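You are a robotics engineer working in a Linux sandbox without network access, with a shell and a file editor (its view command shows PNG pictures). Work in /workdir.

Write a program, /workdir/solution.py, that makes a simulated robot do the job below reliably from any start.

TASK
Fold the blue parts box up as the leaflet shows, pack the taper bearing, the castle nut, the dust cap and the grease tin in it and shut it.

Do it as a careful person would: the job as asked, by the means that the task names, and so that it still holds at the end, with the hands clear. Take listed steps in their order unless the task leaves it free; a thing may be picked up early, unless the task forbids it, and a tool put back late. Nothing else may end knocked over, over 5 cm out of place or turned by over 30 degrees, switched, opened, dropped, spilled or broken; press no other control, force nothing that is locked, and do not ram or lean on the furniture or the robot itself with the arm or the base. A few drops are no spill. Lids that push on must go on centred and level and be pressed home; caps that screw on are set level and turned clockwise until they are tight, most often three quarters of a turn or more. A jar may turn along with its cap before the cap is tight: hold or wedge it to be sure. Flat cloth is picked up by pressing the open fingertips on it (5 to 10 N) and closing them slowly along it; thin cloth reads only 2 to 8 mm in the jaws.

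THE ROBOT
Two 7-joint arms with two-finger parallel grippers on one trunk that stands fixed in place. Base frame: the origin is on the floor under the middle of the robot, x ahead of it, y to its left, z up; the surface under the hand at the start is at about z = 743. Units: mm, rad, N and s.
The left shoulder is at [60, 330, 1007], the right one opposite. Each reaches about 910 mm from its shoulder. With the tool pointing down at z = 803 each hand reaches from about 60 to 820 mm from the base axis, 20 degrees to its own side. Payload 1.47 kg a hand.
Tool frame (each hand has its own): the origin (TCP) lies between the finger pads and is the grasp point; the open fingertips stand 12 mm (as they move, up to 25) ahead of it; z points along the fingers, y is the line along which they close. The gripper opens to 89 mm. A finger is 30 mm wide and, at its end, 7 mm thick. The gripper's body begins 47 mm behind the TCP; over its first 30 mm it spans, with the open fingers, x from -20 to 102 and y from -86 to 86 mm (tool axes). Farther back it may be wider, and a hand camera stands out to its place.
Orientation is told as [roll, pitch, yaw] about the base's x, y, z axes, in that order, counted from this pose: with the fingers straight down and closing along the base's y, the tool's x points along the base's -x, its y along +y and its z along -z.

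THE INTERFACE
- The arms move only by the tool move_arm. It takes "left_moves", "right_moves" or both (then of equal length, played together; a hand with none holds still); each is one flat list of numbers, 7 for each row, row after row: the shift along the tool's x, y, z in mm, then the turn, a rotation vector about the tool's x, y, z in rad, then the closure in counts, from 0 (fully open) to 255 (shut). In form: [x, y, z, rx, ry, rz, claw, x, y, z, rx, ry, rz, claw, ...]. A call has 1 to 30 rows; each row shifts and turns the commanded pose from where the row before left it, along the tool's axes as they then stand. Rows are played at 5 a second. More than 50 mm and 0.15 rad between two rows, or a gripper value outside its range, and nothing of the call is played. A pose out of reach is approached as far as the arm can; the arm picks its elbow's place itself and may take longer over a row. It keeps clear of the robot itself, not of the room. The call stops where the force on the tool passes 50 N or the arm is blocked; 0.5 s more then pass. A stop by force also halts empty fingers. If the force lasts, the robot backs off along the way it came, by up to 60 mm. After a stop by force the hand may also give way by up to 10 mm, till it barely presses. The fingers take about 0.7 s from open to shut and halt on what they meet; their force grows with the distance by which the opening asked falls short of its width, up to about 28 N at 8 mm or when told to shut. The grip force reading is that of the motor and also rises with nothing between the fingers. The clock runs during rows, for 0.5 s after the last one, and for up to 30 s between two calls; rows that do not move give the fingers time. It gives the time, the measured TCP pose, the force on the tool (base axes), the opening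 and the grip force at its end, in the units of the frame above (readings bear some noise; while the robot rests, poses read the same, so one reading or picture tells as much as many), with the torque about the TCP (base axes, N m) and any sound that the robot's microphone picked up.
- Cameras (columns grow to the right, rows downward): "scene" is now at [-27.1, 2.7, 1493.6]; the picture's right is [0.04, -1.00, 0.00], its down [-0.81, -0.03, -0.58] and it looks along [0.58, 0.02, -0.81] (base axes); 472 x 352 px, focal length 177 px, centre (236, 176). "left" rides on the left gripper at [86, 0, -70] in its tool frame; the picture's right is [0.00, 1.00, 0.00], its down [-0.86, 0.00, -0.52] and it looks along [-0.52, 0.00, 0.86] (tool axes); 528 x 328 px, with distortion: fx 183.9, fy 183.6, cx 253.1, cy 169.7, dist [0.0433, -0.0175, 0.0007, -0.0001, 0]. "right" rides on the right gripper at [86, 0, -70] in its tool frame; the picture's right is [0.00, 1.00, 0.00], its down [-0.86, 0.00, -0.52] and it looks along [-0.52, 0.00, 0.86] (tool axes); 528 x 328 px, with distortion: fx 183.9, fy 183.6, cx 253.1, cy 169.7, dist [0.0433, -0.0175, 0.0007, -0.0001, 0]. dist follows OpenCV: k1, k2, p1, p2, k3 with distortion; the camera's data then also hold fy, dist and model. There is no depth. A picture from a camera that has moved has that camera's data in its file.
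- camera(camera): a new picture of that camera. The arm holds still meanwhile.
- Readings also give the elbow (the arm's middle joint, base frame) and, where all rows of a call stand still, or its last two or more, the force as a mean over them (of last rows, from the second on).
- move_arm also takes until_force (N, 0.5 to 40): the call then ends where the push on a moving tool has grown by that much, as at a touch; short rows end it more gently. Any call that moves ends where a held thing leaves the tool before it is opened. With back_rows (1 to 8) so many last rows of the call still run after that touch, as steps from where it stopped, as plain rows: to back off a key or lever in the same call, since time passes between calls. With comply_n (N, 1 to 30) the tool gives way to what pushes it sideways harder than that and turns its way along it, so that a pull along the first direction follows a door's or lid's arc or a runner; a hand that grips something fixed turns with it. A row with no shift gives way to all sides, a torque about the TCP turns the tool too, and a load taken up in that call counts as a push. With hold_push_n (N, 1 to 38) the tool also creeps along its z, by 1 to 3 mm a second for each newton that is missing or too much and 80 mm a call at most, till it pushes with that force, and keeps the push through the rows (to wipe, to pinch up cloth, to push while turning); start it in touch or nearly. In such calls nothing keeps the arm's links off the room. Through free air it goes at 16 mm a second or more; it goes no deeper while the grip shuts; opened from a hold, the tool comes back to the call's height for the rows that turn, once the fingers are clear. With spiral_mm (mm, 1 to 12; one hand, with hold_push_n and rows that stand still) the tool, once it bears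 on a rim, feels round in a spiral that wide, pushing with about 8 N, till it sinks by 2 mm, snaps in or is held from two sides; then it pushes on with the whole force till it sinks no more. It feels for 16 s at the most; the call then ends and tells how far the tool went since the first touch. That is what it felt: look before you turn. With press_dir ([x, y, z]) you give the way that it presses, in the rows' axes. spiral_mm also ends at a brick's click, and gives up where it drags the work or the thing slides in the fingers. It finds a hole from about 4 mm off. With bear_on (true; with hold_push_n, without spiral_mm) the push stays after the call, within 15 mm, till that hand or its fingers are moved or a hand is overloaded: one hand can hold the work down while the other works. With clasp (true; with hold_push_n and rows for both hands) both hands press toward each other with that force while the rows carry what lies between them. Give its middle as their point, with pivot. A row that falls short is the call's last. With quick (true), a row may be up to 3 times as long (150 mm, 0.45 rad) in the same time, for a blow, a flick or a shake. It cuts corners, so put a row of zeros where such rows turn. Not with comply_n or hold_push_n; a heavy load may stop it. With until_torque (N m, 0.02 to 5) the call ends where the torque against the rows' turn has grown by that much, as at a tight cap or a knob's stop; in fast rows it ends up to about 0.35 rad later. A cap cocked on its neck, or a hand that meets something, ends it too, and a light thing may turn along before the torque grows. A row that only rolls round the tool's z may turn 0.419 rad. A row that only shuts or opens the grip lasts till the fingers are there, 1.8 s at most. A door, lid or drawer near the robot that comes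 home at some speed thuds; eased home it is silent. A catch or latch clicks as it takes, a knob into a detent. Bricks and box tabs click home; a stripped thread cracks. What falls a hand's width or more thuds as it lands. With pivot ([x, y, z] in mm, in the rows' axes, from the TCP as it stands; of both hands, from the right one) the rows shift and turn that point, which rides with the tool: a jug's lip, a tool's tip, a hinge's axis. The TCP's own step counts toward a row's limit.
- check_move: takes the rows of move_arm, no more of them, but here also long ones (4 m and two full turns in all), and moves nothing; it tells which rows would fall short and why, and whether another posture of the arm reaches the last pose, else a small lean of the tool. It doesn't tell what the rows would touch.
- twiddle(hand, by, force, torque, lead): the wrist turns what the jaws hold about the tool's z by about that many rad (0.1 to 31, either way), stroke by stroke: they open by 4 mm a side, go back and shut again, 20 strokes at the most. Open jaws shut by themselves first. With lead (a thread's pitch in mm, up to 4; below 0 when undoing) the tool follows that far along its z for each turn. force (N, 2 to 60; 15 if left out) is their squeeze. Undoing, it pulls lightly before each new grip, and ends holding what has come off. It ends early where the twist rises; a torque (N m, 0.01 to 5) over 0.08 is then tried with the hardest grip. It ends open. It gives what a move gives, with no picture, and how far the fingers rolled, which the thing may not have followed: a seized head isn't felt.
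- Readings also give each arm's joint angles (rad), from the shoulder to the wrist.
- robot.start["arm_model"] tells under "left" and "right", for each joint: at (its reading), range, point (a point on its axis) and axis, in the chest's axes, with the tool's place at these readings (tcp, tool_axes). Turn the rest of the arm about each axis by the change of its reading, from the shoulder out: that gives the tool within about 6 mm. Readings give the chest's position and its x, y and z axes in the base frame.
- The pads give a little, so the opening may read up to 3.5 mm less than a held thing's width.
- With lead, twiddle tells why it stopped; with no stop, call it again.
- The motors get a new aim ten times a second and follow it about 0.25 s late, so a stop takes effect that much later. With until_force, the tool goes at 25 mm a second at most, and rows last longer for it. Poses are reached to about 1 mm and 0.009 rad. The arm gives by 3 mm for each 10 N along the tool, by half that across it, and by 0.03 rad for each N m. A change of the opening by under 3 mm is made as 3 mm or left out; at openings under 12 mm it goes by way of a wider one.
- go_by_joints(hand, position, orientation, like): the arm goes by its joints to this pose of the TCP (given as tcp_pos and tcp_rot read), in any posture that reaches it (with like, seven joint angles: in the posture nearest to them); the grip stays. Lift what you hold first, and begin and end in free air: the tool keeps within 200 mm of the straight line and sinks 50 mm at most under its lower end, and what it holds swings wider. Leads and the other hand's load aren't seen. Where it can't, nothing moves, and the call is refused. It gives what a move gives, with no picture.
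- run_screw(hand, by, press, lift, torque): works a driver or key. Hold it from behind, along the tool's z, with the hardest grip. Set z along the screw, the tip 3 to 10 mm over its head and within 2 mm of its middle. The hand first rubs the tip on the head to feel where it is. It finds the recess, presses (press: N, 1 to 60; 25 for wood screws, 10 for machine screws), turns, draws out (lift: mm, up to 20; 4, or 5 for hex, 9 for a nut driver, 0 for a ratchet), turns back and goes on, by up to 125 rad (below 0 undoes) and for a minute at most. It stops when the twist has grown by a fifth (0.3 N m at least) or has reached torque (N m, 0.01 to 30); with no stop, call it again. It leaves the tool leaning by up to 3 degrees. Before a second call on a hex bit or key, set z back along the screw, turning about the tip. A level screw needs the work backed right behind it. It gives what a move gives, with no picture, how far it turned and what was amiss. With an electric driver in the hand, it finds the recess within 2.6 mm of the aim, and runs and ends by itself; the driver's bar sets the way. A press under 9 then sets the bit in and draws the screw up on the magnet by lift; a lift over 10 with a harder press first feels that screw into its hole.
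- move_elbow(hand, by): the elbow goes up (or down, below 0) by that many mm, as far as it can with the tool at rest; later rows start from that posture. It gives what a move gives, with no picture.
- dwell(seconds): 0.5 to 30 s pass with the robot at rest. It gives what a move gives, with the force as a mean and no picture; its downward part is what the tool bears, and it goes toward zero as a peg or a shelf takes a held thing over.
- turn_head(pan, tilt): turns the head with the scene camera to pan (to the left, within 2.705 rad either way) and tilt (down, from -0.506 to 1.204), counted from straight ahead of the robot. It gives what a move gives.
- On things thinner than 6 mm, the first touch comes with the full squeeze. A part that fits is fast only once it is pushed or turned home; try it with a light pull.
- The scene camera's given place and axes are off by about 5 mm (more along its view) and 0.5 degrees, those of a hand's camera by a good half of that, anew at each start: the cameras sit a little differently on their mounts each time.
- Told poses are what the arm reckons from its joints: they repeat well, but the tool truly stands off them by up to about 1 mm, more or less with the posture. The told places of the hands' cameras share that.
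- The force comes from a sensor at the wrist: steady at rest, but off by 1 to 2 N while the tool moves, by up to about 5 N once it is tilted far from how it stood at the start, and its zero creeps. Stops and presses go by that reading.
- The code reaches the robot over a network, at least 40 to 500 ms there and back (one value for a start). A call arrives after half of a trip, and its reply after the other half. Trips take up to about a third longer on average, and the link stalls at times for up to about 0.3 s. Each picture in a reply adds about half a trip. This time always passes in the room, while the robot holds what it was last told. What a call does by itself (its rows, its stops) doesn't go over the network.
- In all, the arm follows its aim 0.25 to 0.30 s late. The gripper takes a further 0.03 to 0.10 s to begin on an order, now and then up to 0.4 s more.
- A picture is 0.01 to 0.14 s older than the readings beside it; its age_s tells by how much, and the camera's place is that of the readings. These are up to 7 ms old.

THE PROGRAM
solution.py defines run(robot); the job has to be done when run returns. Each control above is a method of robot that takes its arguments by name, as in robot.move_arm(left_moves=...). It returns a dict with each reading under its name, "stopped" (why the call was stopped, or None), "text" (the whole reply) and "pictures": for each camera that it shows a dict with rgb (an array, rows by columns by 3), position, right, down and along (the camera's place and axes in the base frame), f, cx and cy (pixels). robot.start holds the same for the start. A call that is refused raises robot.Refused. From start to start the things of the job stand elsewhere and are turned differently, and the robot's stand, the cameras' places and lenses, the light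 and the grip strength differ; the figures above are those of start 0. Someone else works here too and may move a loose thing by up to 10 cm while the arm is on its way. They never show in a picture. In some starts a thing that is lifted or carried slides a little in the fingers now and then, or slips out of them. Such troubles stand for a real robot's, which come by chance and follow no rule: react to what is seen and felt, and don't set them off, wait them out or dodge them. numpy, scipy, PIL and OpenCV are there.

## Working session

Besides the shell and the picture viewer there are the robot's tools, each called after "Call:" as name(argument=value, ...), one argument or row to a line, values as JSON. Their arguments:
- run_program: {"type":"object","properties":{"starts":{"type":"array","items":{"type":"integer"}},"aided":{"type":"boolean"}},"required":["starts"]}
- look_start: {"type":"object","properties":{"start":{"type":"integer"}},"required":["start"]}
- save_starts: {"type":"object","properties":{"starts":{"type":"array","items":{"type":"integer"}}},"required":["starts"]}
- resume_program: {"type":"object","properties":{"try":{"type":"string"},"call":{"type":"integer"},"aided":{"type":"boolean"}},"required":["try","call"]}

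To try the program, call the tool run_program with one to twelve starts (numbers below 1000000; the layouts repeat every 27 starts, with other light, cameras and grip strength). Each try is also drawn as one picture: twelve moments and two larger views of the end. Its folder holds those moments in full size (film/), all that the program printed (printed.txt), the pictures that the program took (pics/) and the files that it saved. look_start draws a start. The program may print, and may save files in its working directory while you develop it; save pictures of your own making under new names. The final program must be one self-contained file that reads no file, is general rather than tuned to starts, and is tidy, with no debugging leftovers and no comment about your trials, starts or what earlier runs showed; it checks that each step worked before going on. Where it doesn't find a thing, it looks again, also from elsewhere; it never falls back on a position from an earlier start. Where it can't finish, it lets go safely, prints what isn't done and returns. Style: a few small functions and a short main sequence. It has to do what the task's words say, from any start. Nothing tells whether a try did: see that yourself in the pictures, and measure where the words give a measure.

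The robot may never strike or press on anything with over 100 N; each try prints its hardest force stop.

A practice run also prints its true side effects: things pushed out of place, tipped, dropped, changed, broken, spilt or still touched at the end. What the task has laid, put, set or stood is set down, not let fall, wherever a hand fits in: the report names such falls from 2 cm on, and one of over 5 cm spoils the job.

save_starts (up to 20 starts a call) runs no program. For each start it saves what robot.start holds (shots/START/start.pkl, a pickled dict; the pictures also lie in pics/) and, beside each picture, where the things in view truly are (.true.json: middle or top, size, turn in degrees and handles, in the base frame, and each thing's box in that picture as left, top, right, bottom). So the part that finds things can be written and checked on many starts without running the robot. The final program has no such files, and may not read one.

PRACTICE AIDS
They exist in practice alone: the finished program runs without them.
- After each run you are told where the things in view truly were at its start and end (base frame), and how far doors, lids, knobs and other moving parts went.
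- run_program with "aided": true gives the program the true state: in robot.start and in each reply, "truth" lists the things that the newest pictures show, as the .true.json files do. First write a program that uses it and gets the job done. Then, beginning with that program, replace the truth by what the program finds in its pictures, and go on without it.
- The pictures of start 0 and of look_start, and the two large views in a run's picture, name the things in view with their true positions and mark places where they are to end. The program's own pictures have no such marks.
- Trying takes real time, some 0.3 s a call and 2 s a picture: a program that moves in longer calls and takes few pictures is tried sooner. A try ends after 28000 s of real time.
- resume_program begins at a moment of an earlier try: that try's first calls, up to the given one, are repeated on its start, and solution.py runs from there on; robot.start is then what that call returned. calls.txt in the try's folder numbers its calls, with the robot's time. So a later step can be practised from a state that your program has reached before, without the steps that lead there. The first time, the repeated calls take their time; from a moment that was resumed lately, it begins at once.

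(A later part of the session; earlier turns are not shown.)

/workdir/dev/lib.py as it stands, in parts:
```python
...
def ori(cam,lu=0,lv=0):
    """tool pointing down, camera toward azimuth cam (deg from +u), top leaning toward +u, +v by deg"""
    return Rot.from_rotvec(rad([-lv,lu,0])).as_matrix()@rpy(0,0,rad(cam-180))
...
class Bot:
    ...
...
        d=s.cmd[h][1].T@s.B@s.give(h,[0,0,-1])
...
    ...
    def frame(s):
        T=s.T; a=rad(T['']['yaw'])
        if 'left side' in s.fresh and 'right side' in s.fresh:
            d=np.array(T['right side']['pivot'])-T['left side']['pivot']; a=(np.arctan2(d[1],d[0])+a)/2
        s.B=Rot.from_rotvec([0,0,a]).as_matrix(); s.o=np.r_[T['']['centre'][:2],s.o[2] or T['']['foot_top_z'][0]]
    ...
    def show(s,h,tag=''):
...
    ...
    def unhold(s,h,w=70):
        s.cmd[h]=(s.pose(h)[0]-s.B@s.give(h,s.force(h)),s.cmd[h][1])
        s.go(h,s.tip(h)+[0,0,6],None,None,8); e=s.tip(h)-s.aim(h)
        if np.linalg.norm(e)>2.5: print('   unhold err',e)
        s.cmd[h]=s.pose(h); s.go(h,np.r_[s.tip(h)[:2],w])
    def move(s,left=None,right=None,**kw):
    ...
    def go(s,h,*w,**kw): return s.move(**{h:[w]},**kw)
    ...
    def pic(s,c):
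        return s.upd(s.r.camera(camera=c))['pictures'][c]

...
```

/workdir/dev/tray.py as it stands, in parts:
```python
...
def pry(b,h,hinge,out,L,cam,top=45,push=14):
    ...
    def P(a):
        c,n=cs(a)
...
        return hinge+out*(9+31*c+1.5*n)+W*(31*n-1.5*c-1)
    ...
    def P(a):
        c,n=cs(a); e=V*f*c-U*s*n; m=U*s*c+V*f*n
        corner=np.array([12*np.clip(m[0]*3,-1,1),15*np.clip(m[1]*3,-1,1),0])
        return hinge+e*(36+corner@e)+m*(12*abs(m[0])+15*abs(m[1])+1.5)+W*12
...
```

View /workdir/dev/m.png

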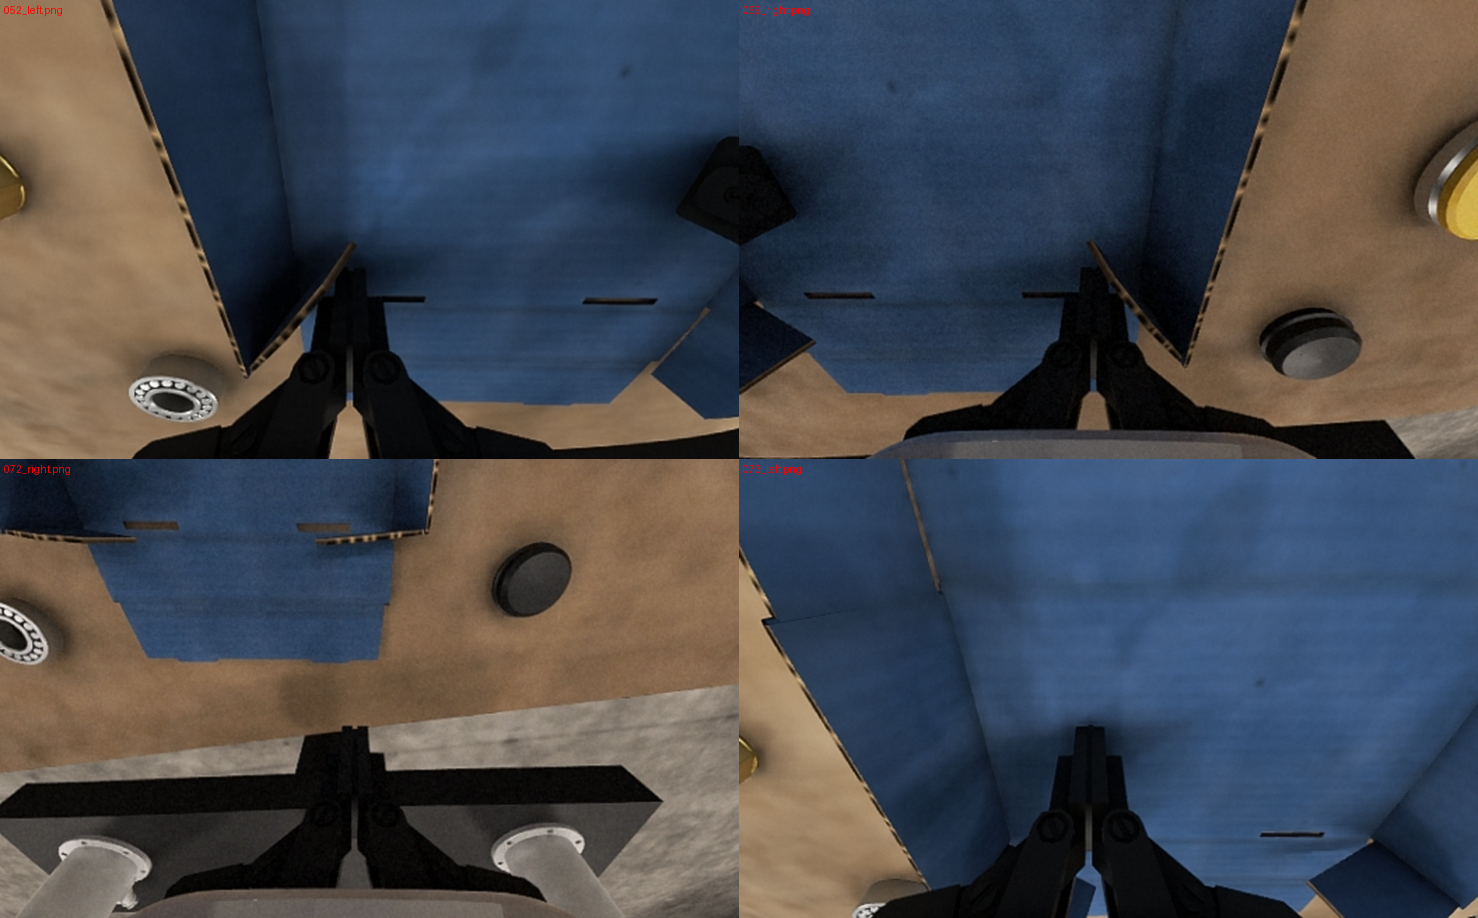

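```bash
cd /workdir && cat dev/lib.py && cat dev/tray.py && cat dev/e6.py && cat dev/L dev/M && ls runs dev
```

```text
import numpy as np, pickle, json
from scipy.spatial.transform import Rotation as Rot
np.set_printoptions(precision=1,suppress=True,linewidth=200)
R0=np.diag([-1.,1,-1])
rad=np.radians
def rpy(r,p,y): return Rot.from_euler('xyz',[r,p,y]).as_matrix()@R0
def to_rpy(R): return Rot.from_matrix(R@R0).as_euler('xyz')
def ori(cam,lu=0,lv=0):
    """tool pointing down, camera toward azimuth cam (deg from +u), top leaning toward +u, +v by deg"""
    return Rot.from_rotvec(rad([-lv,lu,0])).as_matrix()@rpy(0,0,rad(cam-180))
def claw_of(gap): return float(np.clip(255*(1-gap/88.9),0,255))
def tip_len(gap): return float(np.interp(gap,[0,20,40,60,75,89],[24.1,25,23.8,20.8,17,11.8]))
PTS=np.array([[0,0,0],[0,0,0],[0,0,293],[52.5,0,293],[-25,0,635.5],[-25,0,635.5],[-101,0,732.5]])
GIVE=np.array([2,.85,.5,1.3,3.5,.9,1])*1e-6
def jac(h,q):
    sg=1 if h=='left' else -1
    R=np.eye(3); t=np.array([60,330*sg,1007.]); P=[];A=[]
    for i,p in enumerate(PTS):
        a=np.array([0,1.,0]) if i%2 else np.array([0,0,-sg*1.])
        P.append(R@p+t); A.append(R@a); R=R@Rot.from_rotvec(a*q[i]).as_matrix(); t=P[-1]-R@p
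    tip=R@[-101,0,882.4]+t
    return np.cross(A,tip-np.array(P)).T
class Bot:
    def give(s,h,F):
        J=s.B.T@jac(h,s.last[h+'_joint angles']); F=np.array(F,float); return J@(GIVE*(J.T@F))+F*[.24,.24,.29]
    def hold(s,h,u,v,R=None,n=36,w=3):
        s.go(h,[u,v,w+7],R,None,15); s.go(h,[u,v,w-8],None,None,1.5,until_force=3)
        d=s.cmd[h][1].T@s.B@s.give(h,[0,0,-1])
        s.move(**{h:[(s.aim(h),)]*7},hold_push_n=n,bear_on=True,press_dir=[float(x) for x in d/np.linalg.norm(d)]); s.show(h,'hold')
    def wait(s,t): s.upd(s.r.dwell(seconds=t))
    def __init__(s,robot):
        s.r=robot; s.last=robot.start; s.cmd={}; s.gap={}; s.T={}
        if 'left_tcp_pos' not in s.last: s.upd(s.last); s.last=robot.dwell(seconds=0.5)
        s.upd(s.last)
        s.o=np.zeros(3); s.B=np.eye(3)
        for h in('left','right'):
            s.cmd[h]=s.pose(h); s.gap[h]=s.last[h+'_opening'] if s.last[h+'_opening']>4 else 0
    def upd(s,r):
        if 'left_tcp_pos' in r: s.last=r
        s.fresh=[]
        for t in r.get('truth') or []:
            n=t['name'].replace('blue parts box','').strip(); s.T[n]=t; s.fresh.append(n)
        for l in r['text'].split('\n'):
            if not l.startswith(('left_','right_','time','chest','head','taken','left joints allow','right joints allow','truth','stops so far')): 'changed by as much' in l or print('   >>',l[:300])
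        return r
    def frame(s):
        T=s.T; a=rad(T['']['yaw'])
        if 'left side' in s.fresh and 'right side' in s.fresh:
            d=np.array(T['right side']['pivot'])-T['left side']['pivot']; a=(np.arctan2(d[1],d[0])+a)/2
        s.B=Rot.from_rotvec([0,0,a]).as_matrix(); s.o=np.r_[T['']['centre'][:2],s.o[2] or T['']['foot_top_z'][0]]
    def angles(s,tag=''): print('  ANG',tag,s.ang())
    def ang(s):
        ab=lambda n:''.join(w[0] for w in n.split()).upper() if ' ' in n else n
        return (' '.join(f"{ab(n)}={s.T[n]['now']:.1f}" for n in sorted(s.fresh) if 'now' in s.T[n] and abs(s.T[n]['now'])>0.3)+f" box {s.B.T@(s.T['']['centre']-s.o)} {s.T['']['yaw']:.0f} {s.T['']['tilt']}")
    def pose(s,h): return np.array(s.last[h+'_tcp_pos'],float), rpy(*s.last[h+'_tcp_rot'])
    def tip(s,h):
        p,R=s.pose(h); return s.B.T@(p+R[:,2]*tip_len(s.last[h+'_opening'])-s.o)
    def force(s,h): return s.B.T@np.array(s.last[h+'_ft_force'])
    def show(s,h,tag=''):
        print(f"{tag} t={s.last['time']} {h} tip",s.tip(h),'F',s.force(h),'gap',s.last[h+'_opening'],s.ang())
    def rows(s,h,wps):
        rows=[]; p0,Ra=s.cmd[h]; g0=s.gap[h]
        for w in wps:
            t,R,g,step=(list(w)+[None]*3)[:4]
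            R=Ra if R is None else s.B@R; g=g0 if g is None else g; step=step or 40
            t=s.o+s.B@np.array(t,float); t0=p0+Ra[:,2]*tip_len(g0)
            rv=Rot.from_matrix(Ra.T@R).as_rotvec()
            n=max(1,int(np.ceil(max(np.linalg.norm(t-t0)/step,np.linalg.norm(rv)/0.14)-1e-6)))
            Rs=Ra
            for i in range(1,n+1):
                Ri=Rs@Rot.from_rotvec(rv*i/n).as_matrix(); gi=g0+(g-g0)*i/n
                pi=t0+(t-t0)*i/n-Ri[:,2]*tip_len(gi)
                rows.append(list(Ra.T@(pi-p0))+list(rv/n)+[claw_of(gi)]); p0,Ra=pi,Ri
            g0=g
        s.cmd[h]=(p0,Ra); s.gap[h]=g0
        return rows
    def aim(s,h):
        p,R=s.cmd[h]; return s.B.T@(p+R[:,2]*tip_len(s.gap[h])-s.o)
    def unhold(s,h,w=70):
        s.cmd[h]=(s.pose(h)[0]-s.B@s.give(h,s.force(h)),s.cmd[h][1])
        s.go(h,s.tip(h)+[0,0,6],None,None,8); e=s.tip(h)-s.aim(h)
        if np.linalg.norm(e)>2.5: print('   unhold err',e)
        s.cmd[h]=s.pose(h); s.go(h,np.r_[s.tip(h)[:2],w])
    def move(s,left=None,right=None,**kw):
        start=dict(s.cmd)
        rs={h:s.rows(h,w) for h,w in(('left',left),('right',right)) if w}
        n=max(map(len,rs.values()))
        for h,r in rs.items(): r+=[[0]*6+[r[-1][6]]]*(n-len(r))
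        for i in range(0,n,30):
            s.upd(s.r.move_arm(**{h+'_moves':[float(x) for q in r[i:i+30] for x in q] for h,r in rs.items()},**kw))
            if s.last['stopped']:
                if 'passed its limit' in s.last['stopped']:
                    for h in rs: s.show(h,'HARD')
                    s.pic('left'); s.pic('right'); raise RuntimeError('hard stop')
                for h in rs: s.cmd[h]=(s.pose(h)[0],s.cmd[h][1] if np.allclose(s.cmd[h][1],start[h][1]) else s.pose(h)[1])
                break
        if not s.last['stopped'] and 'hold_push_n' not in kw:
            for h in rs:
                e=s.pose(h)[0]-s.cmd[h][0]
                if np.linalg.norm(s.force(h))<1.5:
                    if np.linalg.norm(e)>4: print('   off aim',h,s.B.T@e)
                    s.cmd[h]=(s.cmd[h][0]+0.3*e,Rot.from_rotvec(0.3*Rot.from_matrix(s.pose(h)[1]@s.cmd[h][1].T).as_rotvec()).as_matrix()@s.cmd[h][1])
        return s.last
    def go(s,h,*w,**kw): return s.move(**{h:[w]},**kw)
    def jump(s,h,t,R,like=None):
        R=s.B@R; p=s.o+s.B@np.array(t,float)-R[:,2]*tip_len(s.gap[h])
        sg=1 if h=='left' else -1
        if like is None:
            az=np.arctan2(p[1]-330*sg,p[0]-60); yaw=np.arctan2(-R[1,0],-R[0,0])
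            like=[-sg*az,0,0,1.7,0,1.2,float(np.clip((sg*(yaw-az))%(2*np.pi)-np.pi,-3,3))]
        s.upd(s.r.go_by_joints(hand=h,position=[float(x) for x in p],orientation=[float(x) for x in to_rpy(R)],like=[float(x) for x in like]))
        s.cmd[h]=(p,R)
    def pic(s,c):
        return s.upd(s.r.camera(camera=c))['pictures'][c]

import builtins
_log=open('log.txt','w')
def print(*a): builtins.print(*a,file=_log,flush=True)
_dat=open('dat.pkl','wb')
HAND={1:'right',-1:'left'}
W=np.array([0,0,1.]); U=np.array([1.,0,0]); V=np.array([0,1.,0])
def cs(a): return np.cos(rad(a)),np.sin(rad(a))
def pry(b,h,hinge,out,L,cam,top=45,push=14):
    R=ori(cam,5*out[0],5*out[1]); hinge=np.array(hinge,float)
    p=hinge+out*(L+6-30)
    b.frame(); b.move(**{h:[(p+W*40,R,60),(p+W*10,None,None,12)]})
    b.go(h,p-W*6,None,None,1.5,until_force=3); z=b.tip(h)[2]; b.show(h,'table')
    b.go(h,p-out*18+W*(z-0.5),None,None,1,until_force=6); b.show(h,'edge')
    e=b.tip(h); off=b.give(h,-out*push)
    path=[(e+off-W*1.5,None,None,2)]
    for a in np.arange(3,top+1,3):
        c,s=cs(a); path.append((e+off+L*(out*(c-1)+W*s),))
    b.move(**{h:path}); b.show(h,'pried')
    b.go(h,b.tip(h)+out*25+W*5); b.show(h,'let go')
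def side(b,s,v=0):
    h=HAND[s]; out=U*s; hinge=np.array([106.5*s,v,0])
    pry(b,h,hinge,out,43.2,90); b.frame()
    b.move(**{h:[(hinge+out*40+W*45,),(hinge+out*62+W*45,ori(90),0),(hinge+out*62+W*45,),(hinge+out*62+W*45,),(hinge+out*62+W*3,None,None,10)]})
    def P(a):
        c,n=cs(a)
        if a<=90: return hinge+out*(9+43.2*c+1.5*n)+W*max(2.5,1.5+43.2*n-14-5*c)
        return hinge+out*(9+31*c+1.5*n)+W*(31*n-1.5*c-1)
    b.move(**{h:[(P(a),) for a in np.linspace(15,135,21)]}); b.wait(5); b.show(h,'side over')
    b.move(**{h:[(P(a),) for a in np.linspace(125,65,7)]+[(P(65)+W*35,)]}); b.show(h,'side free')
def ear(b,s,f,top=155):
    h=HAND[s]; hinge=np.array([108*s,68.1*f,0])
    def P(a):
        c,n=cs(a); e=V*f*c-U*s*n; m=U*s*c+V*f*n
        corner=np.array([12*np.clip(m[0]*3,-1,1),15*np.clip(m[1]*3,-1,1),0])
        return hinge+e*(36+corner@e)+m*(12*abs(m[0])+15*abs(m[1])+1.5)+W*12
    b.frame(); b.move(**{h:[(P(-20)+W*55+U*s*10,ori(90),0),(P(-20)+U*s*10,None,None,10)]})
    for a0,a1 in((-10,50),(60,100),(110,top)):
        b.move(**{h:[(P(a),) for a in np.linspace(a0,a1,7)]}); b.show(h,f'ear {a1}')
    b.wait(5); b.pic(h)
    b.move(**{h:[(P(a),) for a in np.linspace(top,80,8)]+[(P(80)+W*55,)]}); b.show(h,'ear free')
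def run(robot):
    b=Bot(robot); b.frame()
    b.move(left=[([-150,-60,200],None,0)],right=[([200,-60,200],None,0)])
    b.jump('right',[170,0,150],ori(90)); b.jump('left',[-100,0,150],ori(90))
    b.pic('right'); b.pic('scene')
    b.hold('left',-60,0)
    side(b,1)
    b.unhold('left'); b.frame(); b.move(left=[([-130,0,60],)],right=[([60,0,70],)])
    b.hold('right',60,0)
    side(b,-1)
    ear(b,-1,-1)
    b.unhold('right'); b.frame(); b.move(left=[([-60,0,70],)],right=[([130,-100,70],)])
    b.hold('left',-60,0)
    ear(b,1,-1)
    b.go('right',[80,-160,120]); b.pic('right');b.pic('left')
#!/bin/bash
# show the log of the n-th last run
cd /workdir; d=$(ls -d runs/* | tail -${1:-1} | head -1); echo $d; cat $d/log.txt
#!/usr/bin/env python3
# montage of the last run's pictures: M [count] [scale] [run]
import sys,glob
from PIL import Image,ImageDraw
n=int(sys.argv[1]) if len(sys.argv)>1 else 6; sc=float(sys.argv[2]) if len(sys.argv)>2 else 1.4
d=glob.glob(f'/workdir/runs/{sys.argv[3]}*')[0] if len(sys.argv)>3 else sorted(glob.glob('/workdir/runs/*'))[-1]
fs=sorted(glob.glob(d+'/pics/*.png'))[-n:]
w,h=int(528*sc),int(328*sc); c=max(1,min(len(fs),int(1650/w)))
M=Image.new('RGB',(c*w,-(-len(fs)//c)*h))
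for k,f in enumerate(fs):
    i=Image.open(f)
    if 'scene' in f: i=i.crop((104,90,368,254))
    i=i.resize((w,h),Image.LANCZOS); ImageDraw.Draw(i).text((4,4),f.split('/')[-1],fill='red'); M.paste(i,(k%c*w,k//c*h))
M.save('/workdir/dev/m.png')
dev:
L
M
all_scene.png
base0.py
e1.py
e2.py
e3.py
e4.py
e5.py
e6.py
e7.py
fitc.py
geo.py
grip.png
kin.py
leaf0.png
leaf1.png
lib.py
m.png
o0.png
o1.png
o2.png
omean.png
poses.pkl
s0_left.png
s0_right.png
s0_scene.png
tray.py
vis.py

runs:
003_start0
004_start6
005_start6
006_start6
007_start6
008_start6
009_start6
010_start6
011_start6
012_start6
013_start6
014_start6
```

```bash
cd /workdir && dev/L | tail -70; ls runs/014_start6 runs/014_start6/pics runs/014_start6/film
```

```text
runs/014_start6
hold t=16.8 left tip [-60.3  -0.1   2.5] F [-2.  -0.7 38.6] gap 0.0  box [0. 0. 1.] -93 0
table t=20.5 right tip [126.4  -0.4   3.7] F [ 0.1 -0.1  0.1] gap 59.7  box [0. 0. 1.] -93 0
edge t=24.0 right tip [118.4  -0.8   3.4] F [ 1.7 -0.7  0.5] gap 60.0  box [0. 0. 1.] -93 0
pried t=29.0 right tip [98.4 -0.6 38.4] F [ 7.8 -0.5  4.5] gap 61.5 RS=55.2 box [-1. -0.  1.] -93 0
let go t=30.6 right tip [122.2   0.1  43.5] F [0.2 0.  0.1] gap 59.7 RS=23.5 box [-1. -0.  1.] -93 0
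side over t=43.3 right tip [96.8  0.7 21.8] F [ 3.5 -0.6  0.6] gap 0.0 RS=131.7 box [0. 0. 1.] -93 0
side free t=45.5 right tip [135.5  -0.6  58.4] F [ 0.2  0.2 -0.4] gap 0.0 RS=76.2 box [0. 0. 1.] -93 0
hold t=55.3 right tip [60.3  1.1  2.9] F [ 1.1  1.  38.2] gap 0.0 RS=76.2 box [0. 0. 1.] -93 0
table t=59.5 left tip [-125.3    0.4    3.2] F [0.1 0.1 0.3] gap 60.0 RS=76.2 box [0. 0. 1.] -93 0
edge t=62.6 left tip [-119.8    1.3    2.8] F [-1.9  1.2  0.2] gap 60.3 RS=76.2 box [0. 0. 1.] -93 0
pried t=67.6 left tip [-100.3    1.1   37.5] F [-9.6  0.4  6. ] gap 62.4 LS=54.2 RS=76.2 box [0. 0. 1.] -93 0
let go t=69.2 left tip [-124.8    0.4   41.9] F [0.1 0.  0.4] gap 60.0 LS=23.2 RS=76.2 box [0. 0. 1.] -93 0
side over t=81.9 left tip [-97.   -0.3  21.7] F [-3.5  0.1  0.8] gap 0.0 LS=131.5 RS=76.2 box [1. 0. 1.] -93 0
side free t=84.1 left tip [-135.6   -0.9   59.1] F [-0.2 -0.6  0. ] gap 0.0 LS=76.1 RS=76.2 box [1. 0. 1.] -93 0
ear 50 t=88.5 left tip [ -93.2 -107.5   11.4] F [-0.8 -0.7 -0.7] gap 0.0 LFE=45.4 LS=87.9 RS=76.2 box [-1. -0.  1.] -93 0
ear 100 t=91.2 left tip [-66.  -79.7  11.9] F [ 0.3 -0.7  0.1] gap 0.0 LFE=97.8 LS=79.5 RS=76.2 box [-1. -0.  1.] -93 0
ear 155 t=93.2 left tip [-80.1 -50.8  11.6] F [ 0.3 -0.3  0.2] gap 0.0 LFE=145.5 LS=71.3 RS=76.2 box [-1. -0.  1.] -93 0
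ear free t=101.5 left tip [-79.1 -92.   66.2] F [-0.4 -0.1  0.1] gap 0.0 LFE=84.5 LS=68.0 RS=76.2 box [-1. -0.  1.] -93 0
hold t=113.2 left tip [-59.5  -0.1   2.4] F [-0.6  0.4 38.1] gap 0.0 LFE=84.5 LS=68.0 RS=76.2 box [0. 0. 1.] -93 0
ear 50 t=117.2 right tip [  93.2 -107.4   12.1] F [ 0.9 -1.   0.1] gap 0.0 LFE=84.5 LS=68.0 RFE=42.2 RS=87.6 box [0. 0. 1.] -93 0
ear 100 t=120.0 right tip [ 66.2 -79.1  11.8] F [ 0.1 -1.1  0.3] gap 0.0 LFE=84.5 LS=68.0 RFE=97.0 RS=81.0 box [0. 0. 1.] -93 0
ear 155 t=122.0 right tip [ 80.  -51.2  12. ] F [ 0.  -0.7 -0.1] gap 0.0 LFE=84.5 LS=68.0 RFE=146.8 RS=71.4 box [0. 0. 1.] -93 0
ear free t=130.2 right tip [ 80.1 -91.7  67. ] F [ 0.5  0.  -0.2] gap 0.0 LFE=84.5 LS=68.0 RFE=85.1 RS=70.0 box [0. 0. 1.] -93 0
runs/014_start6:
calls.txt
dat.pkl
film
film.png
log.txt
pics
printed.txt
solution.py

runs/014_start6/film:
00_0s.png
01_10s.png
02_24s.png
03_31s.png
04_43s.png
05_55s.png
06_69s.png
07_82s.png
08_99s.png
09_105s.png
10_117s.png
11_132s.png

runs/014_start6/pics:
000_left.json
000_left.png
000_right.json
000_right.png
000_scene.json
000_scene.png
005_right.json
005_right.png
006_scene.json
006_scene.png
052_left.json
052_left.png
069_right.json
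069_right.png
072_right.json
072_right.png
073_left.json
073_left.png
```

```bash
cd /workdir && cat dev/e7.py; cat runs/014_start6/calls.txt | tail -12; cat runs/014_start6/printed.txt; cat dev/vis.py
```

```text
def run(robot):
    b=Bot(robot); b.frame()
    print(robot.check_move(left_moves=[0,0,0,0,0,0,0])['text'])
    print(robot.check_move(left_moves=[-900,0,0,0,0,0,0]))
    b.move(left=[([-250,-60,200],None,0)],right=[([300,-60,200],None,0)])
    for h,spots in(('left',[(-60,0,90),(-300,-100,180),(-200,110,150)]),('right',[(330,60,0),(0,-120,90),(0,60,20)])):
        for u,v,cam in spots:
            b.jump(h,[u,v,110],ori(cam)); b.go(h,[u,v,12],None,None,20)
            b.go(h,[u,v,-8],None,None,2,until_force=3); t=b.tip(h)
            r=b.B.T@(np.array([60,330 if h=='left' else -330,0])-b.pose(h)[0]); r[2]=0; r/=np.linalg.norm(r); n=np.cross(r,[0,0,1])
            for d in ([0,0,-5],r*5+[0,0,-15],r*5+n*6+[0,0,-15],r*10+[0,0,-15],r*5-n*6+[0,0,-15],[0,0,-15]):
                b.go(h,t+d,None,None,4); print(h,np.array(d),b.tip(h)-t,b.force(h))
            b.go(h,[u,v,110])
        b.go(h,[-250 if h=='left' else 250,0,150])
44 111.2 s move_arm
45 113.2 s move_arm
46 115.2 s move_arm
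47 117.2 s move_arm
48 120.0 s move_arm
49 122.0 s move_arm
50 127.5 s dwell
51 127.6 s camera
52 130.2 s move_arm
53 131.6 s move_arm
54 131.6 s camera
55 131.7 s camera
import numpy as np, cv2, pickle, json
def project(cam,P):
    d=np.asarray(P,float)-np.asarray(cam['position'])
    z=d@np.asarray(cam['along']); x=d@np.asarray(cam['right'])/z; y=d@np.asarray(cam['down'])/z
    if 'dist' in cam:
        k1,k2,p1,p2,k3=cam['dist']; r2=np.minimum(x*x+y*y,4); k=1+k1*r2+k2*r2**2+k3*r2**3
        x,y=x*k+2*p1*x*y+p2*(r2+2*x*x), y*k+p1*(r2+2*y*y)+2*p2*x*y
    u=cam['cx']+cam['f']*x; v=cam['cy']+cam.get('fy',cam['f'])*y
    return np.stack([np.where(z>1,u,-1e4),np.where(z>1,v,-1e4)],-1)
def ortho(cam,o,eu,ev,us,vs,off=0):
    U,V=np.meshgrid(us,vs); P=o+U[...,None]*eu+V[...,None]*ev
    q=project(cam,P).astype(np.float32)-off
    return cv2.remap(cam['rgb'],q[...,0],q[...,1],cv2.INTER_CUBIC)
def load(f):
    c=json.load(open(f.replace('.png','.json'))); c['rgb']=cv2.imread(f)[...,::-1].copy(); return c
```

View /workdir/runs/014_start6/film.png

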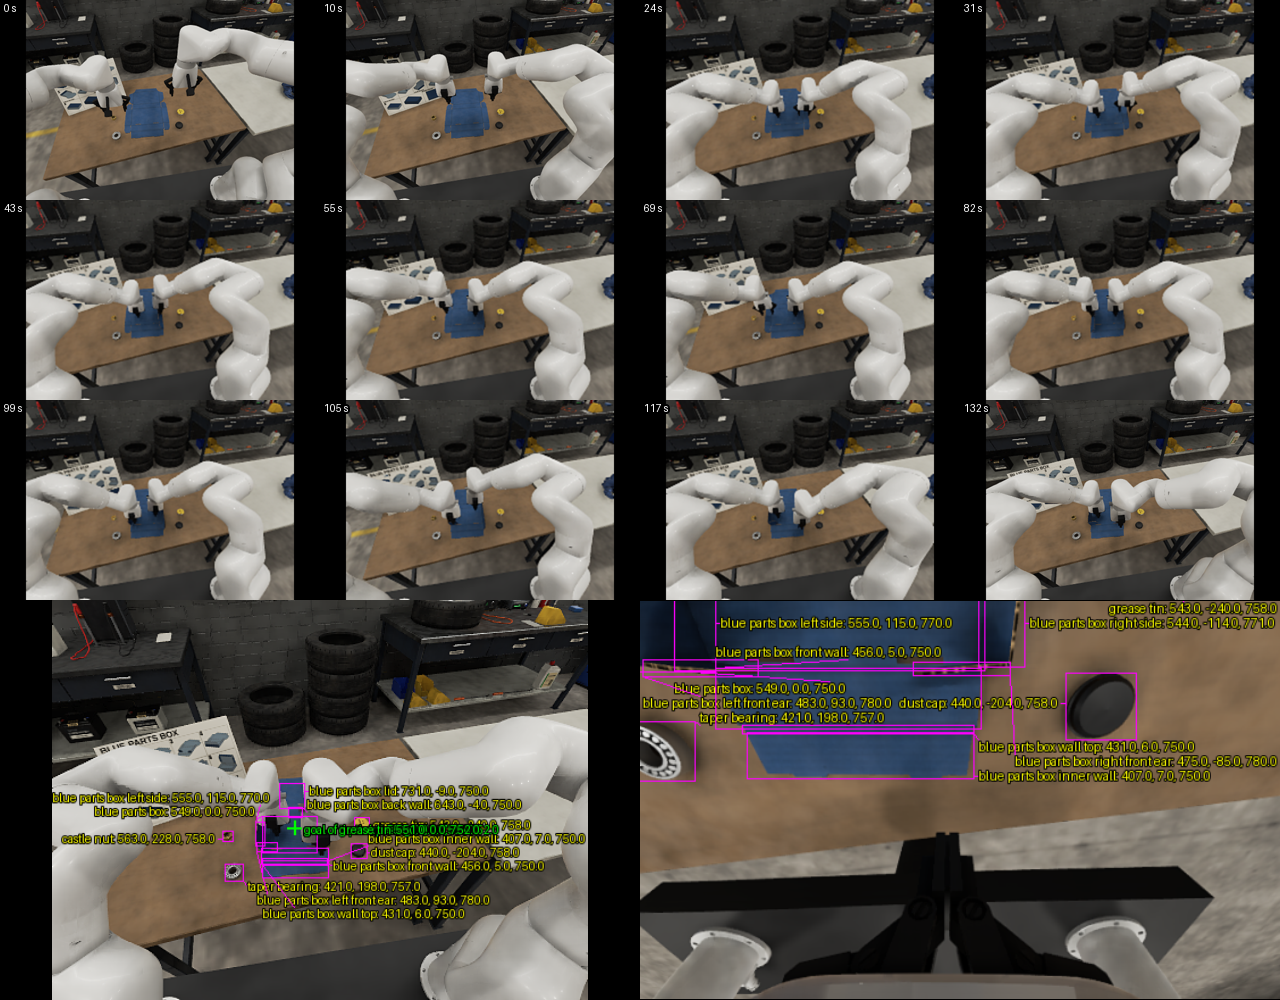

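View /workdir/dev/leaf0.png

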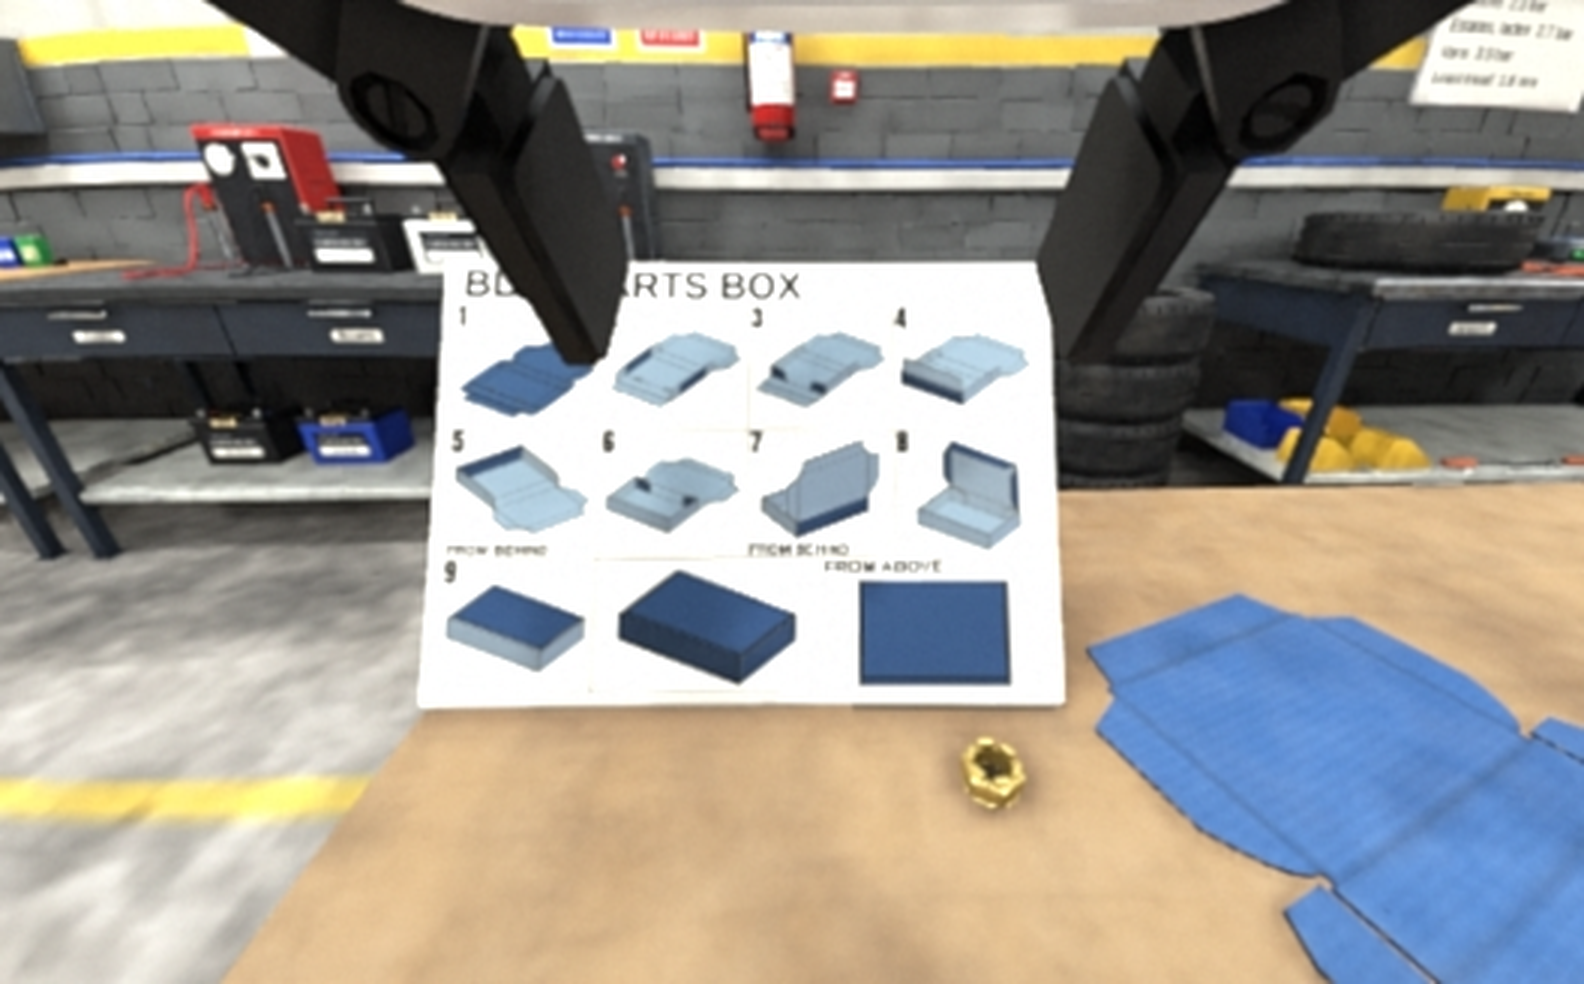

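View /workdir/dev/omean.png

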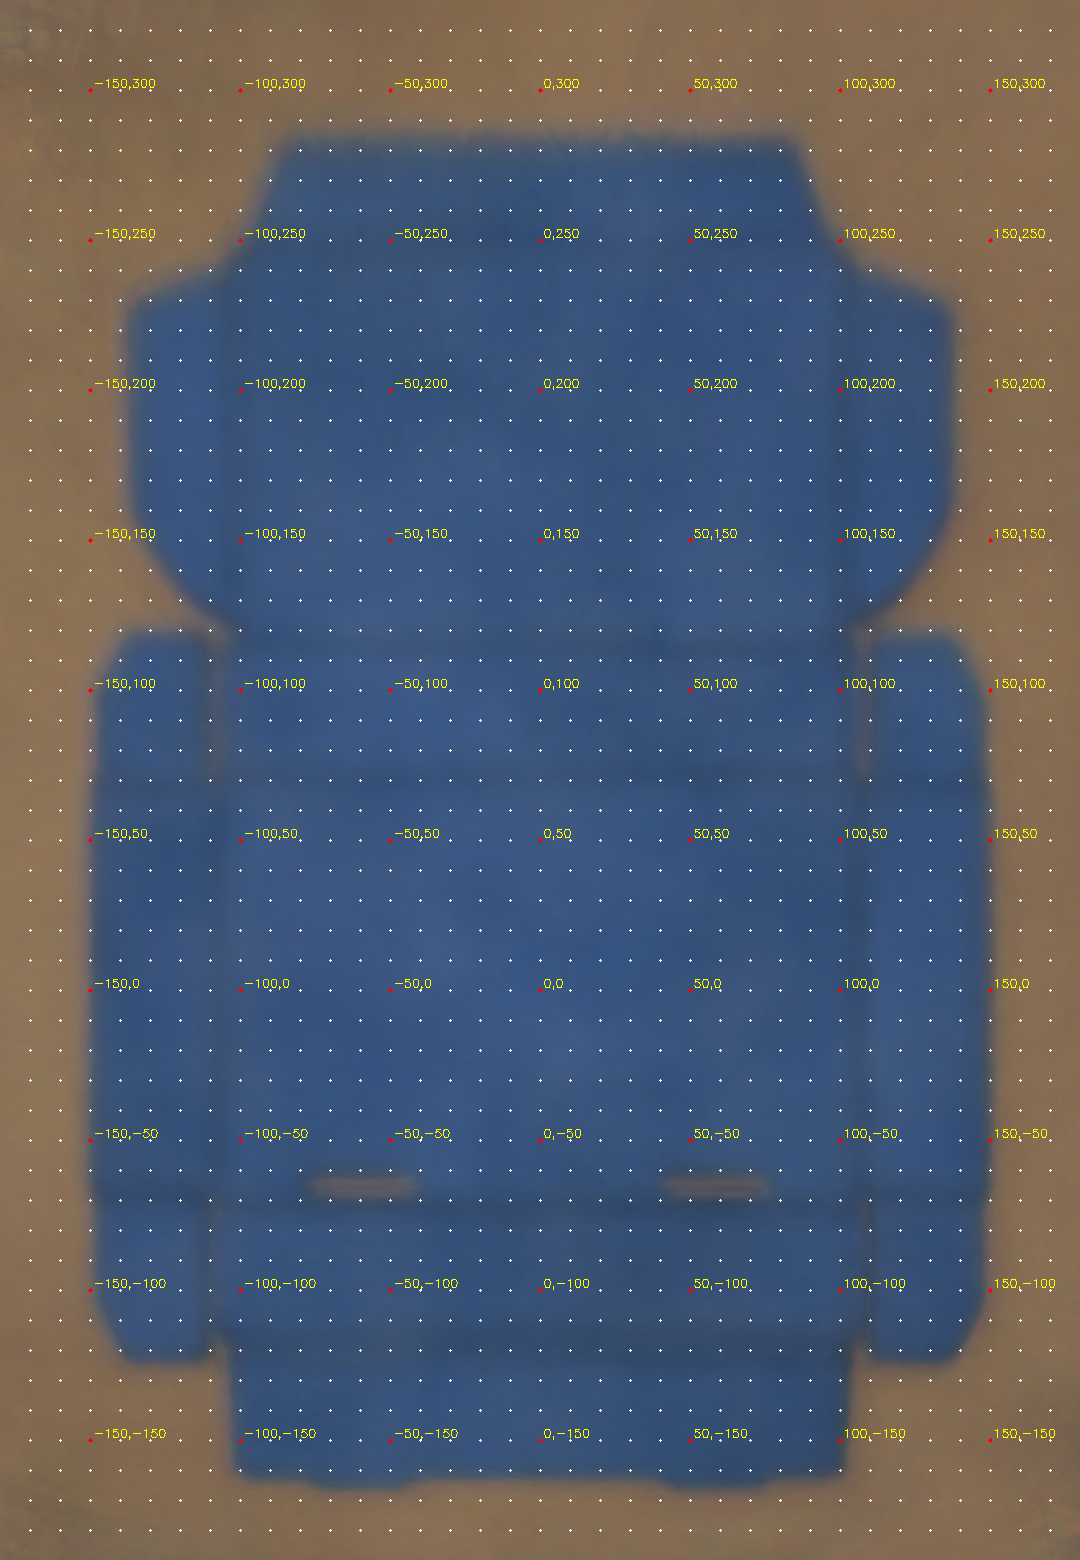

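```bash
cd /workdir && cat > dev/e8.py <<'EOF'
def front(b,h='right',cam=0,u=0):
    R=ori(cam); P=lambda v,w:np.array([u,v,w],float)
    pry(b,h,[u,-71.5,0],-V,91.5,cam,top=36,push=12); b.frame()
    b.move(**{h:[(P(-185,70),R,0),(P(-185,70),),(P(-185,70),),(P(-185,6),None,None,12)]})
    b.move(**{h:[(P(-150,6),None,None,8),(P(-125,25),None,None,6)]}); b.show(h,'f1')
    b.move(**{h:[(P(-100,49),None,None,6)]}); b.show(h,'f2')
    b.move(**{h:[(P(-84,60),None,None,4)]}); b.show(h,'f3'); b.pic(h)
    b.move(**{h:[(P(-70,68),None,None,4)]}); b.show(h,'f4')
    b.move(**{h:[(P(-55,64),None,None,4)]}); b.show(h,'f5'); b.pic(h)
    b.move(**{h:[(P(-43,55),None,None,4)]}); b.show(h,'f6')
    b.move(**{h:[(P(-37,47),None,None,4)]}); b.show(h,'f7'); b.pic(h); b.pic('left')
def run(robot):
    b=Bot(robot); b.frame()
    b.unhold('left'); b.frame(); b.go('left',[-10,48,70],ori(90,0,5))
    b.hold('left',-10,48)
    b.go('right',[0,-160,100],ori(0)); b.pic('right')
    front(b)
EOF
cat dev/lib.py dev/tray.py dev/e8.py > solution.py
```

```text
(no output)
```

Call:
resume_program(
  try="runs/014_start6",
  call=55,
  aided=true,
)

```text
start 6: the program ran to its end; ended at 167 s after 25 calls; force stops 0; side effects: kit box is still touched; picture: runs/015_start6/film.png
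truly, at the start (base frame, mm): blue parts box middle [552.0, 0.0, 750.0], turned -93.0 degrees; taper bearing middle [421.0, 198.0, 757.0], turned -180.0 degrees; blue parts box inside top [554.0, 0.0, 752.0], turned -93.0 degrees; castle nut middle [563.0, 228.0, 758.0], turned -102.0 degrees; dust cap middle [440.0, -204.0, 758.0], turned 78.0 degrees; grease tin middle [543.0, -240.0, 758.0], turned 5.0 degrees; blue parts box left front ear middle [463.0, 133.0, 750.0], turned to -0.0 degrees (shut 90.0, open 0.0); blue parts box left side middle [558.0, 128.0, 750.0], turned to 0.0 degrees (shut 90.0, open 0.0); blue parts box wall top middle [434.0, 6.0, 750.0], turned to -0.0 degrees (shut 90.0, open 0.0); blue parts box inner wall middle [409.0, 8.0, 750.0], turned to 0.0 degrees (shut 90.0, open 0.0); blue parts box front wall middle [459.0, 5.0, 750.0], turned to -0.0 degrees (shut 90.0, open 0.0); blue parts box left back ear middle [651.0, 124.0, 750.0], turned to 0.0 degrees (shut 90.0, open 0.0); blue parts box right front ear middle [450.0, -123.0, 750.0], turned to -0.0 degrees (shut 90.0, open 0.0); blue parts box right side middle [545.0, -128.0, 750.0], turned to 0.0 degrees (shut 90.0, open 0.0); blue parts box back wall middle [645.0, -4.0, 750.0], turned to -0.0 degrees (shut 90.0, open 0.0); blue parts box left lid wing middle [742.0, 109.0, 750.0], turned to 0.0 degrees (shut 90.0, open 0.0)
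truly, at the end (base frame, mm): blue parts box middle [550.0, 0.0, 750.0], turned -93.0 degrees; taper bearing middle [421.0, 198.0, 757.0], turned -180.0 degrees; blue parts box inside top [552.0, 0.0, 752.0], turned -93.0 degrees; castle nut middle [563.0, 228.0, 758.0], turned -102.0 degrees; dust cap middle [440.0, -204.0, 758.0], turned 78.0 degrees; grease tin middle [543.0, -240.0, 758.0], turned 5.0 degrees; blue parts box back wall middle [643.0, -4.0, 750.0], turned to 0.0 degrees (shut 90.0, open 0.0); blue parts box wall top middle [432.0, 6.0, 752.0], turned to -1.1 degrees (shut 90.0, open 0.0); blue parts box front wall middle [457.0, 4.0, 751.0], turned to 2.5 degrees (shut 90.0, open 0.0); blue parts box inner wall middle [408.0, 7.0, 753.0], turned to -0.7 degrees (shut 90.0, open 0.0); blue parts box right front ear middle [476.0, -85.0, 780.0], turned to 85.1 degrees (shut 90.0, open 0.0); blue parts box left front ear middle [483.0, 93.0, 780.0], turned to 84.4 degrees (shut 90.0, open 0.0); blue parts box left back ear middle [648.0, 111.0, 770.0], turned to 0.0 degrees (shut 90.0, open 0.0); blue parts box left side middle [555.0, 115.0, 770.0], turned to 68.0 degrees (shut 90.0, open 0.0); blue parts box right back ear middle [637.0, -117.0, 770.0], turned to 0.0 degrees (shut 90.0, open 0.0); blue parts box right side middle [545.0, -113.0, 771.0], turned to 70.0 degrees (shut 90.0, open 0.0)
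truly, parts that move: blue parts box left front ear turns from 90 (shut) to 0 (open) degrees: -0 at the start, -0 to 145.5 on the way, 84.4 at the end; blue parts box left side turns from 90 (shut) to 0 (open) degrees: 0 at the start, 0 to 131.5 on the way, 68 at the end; blue parts box wall top turns from 90 (shut) to 0 (open) degrees: -0 at the start, -1.1 to -0 on the way, -1.1 at the end; blue parts box inner wall turns from 90 (shut) to 0 (open) degrees: 0 at the start, -0.7 to 0 on the way, -0.7 at the end; blue parts box front wall turns from 90 (shut) to 0 (open) degrees: -0 at the start, -0 to 2.6 on the way, 2.5 at the end; blue parts box left back ear turns from 90 (shut) to 0 (open) degrees: 0 at the start, 0 to 0 on the way, 0 at the end; blue parts box right front ear turns from 90 (shut) to 0 (open) degrees: -0 at the start, -0 to 146.8 on the way, 85.1 at the end; blue parts box right side turns from 90 (shut) to 0 (open) degrees: 0 at the start, 0 to 131.7 on the way, 70 at the end
```

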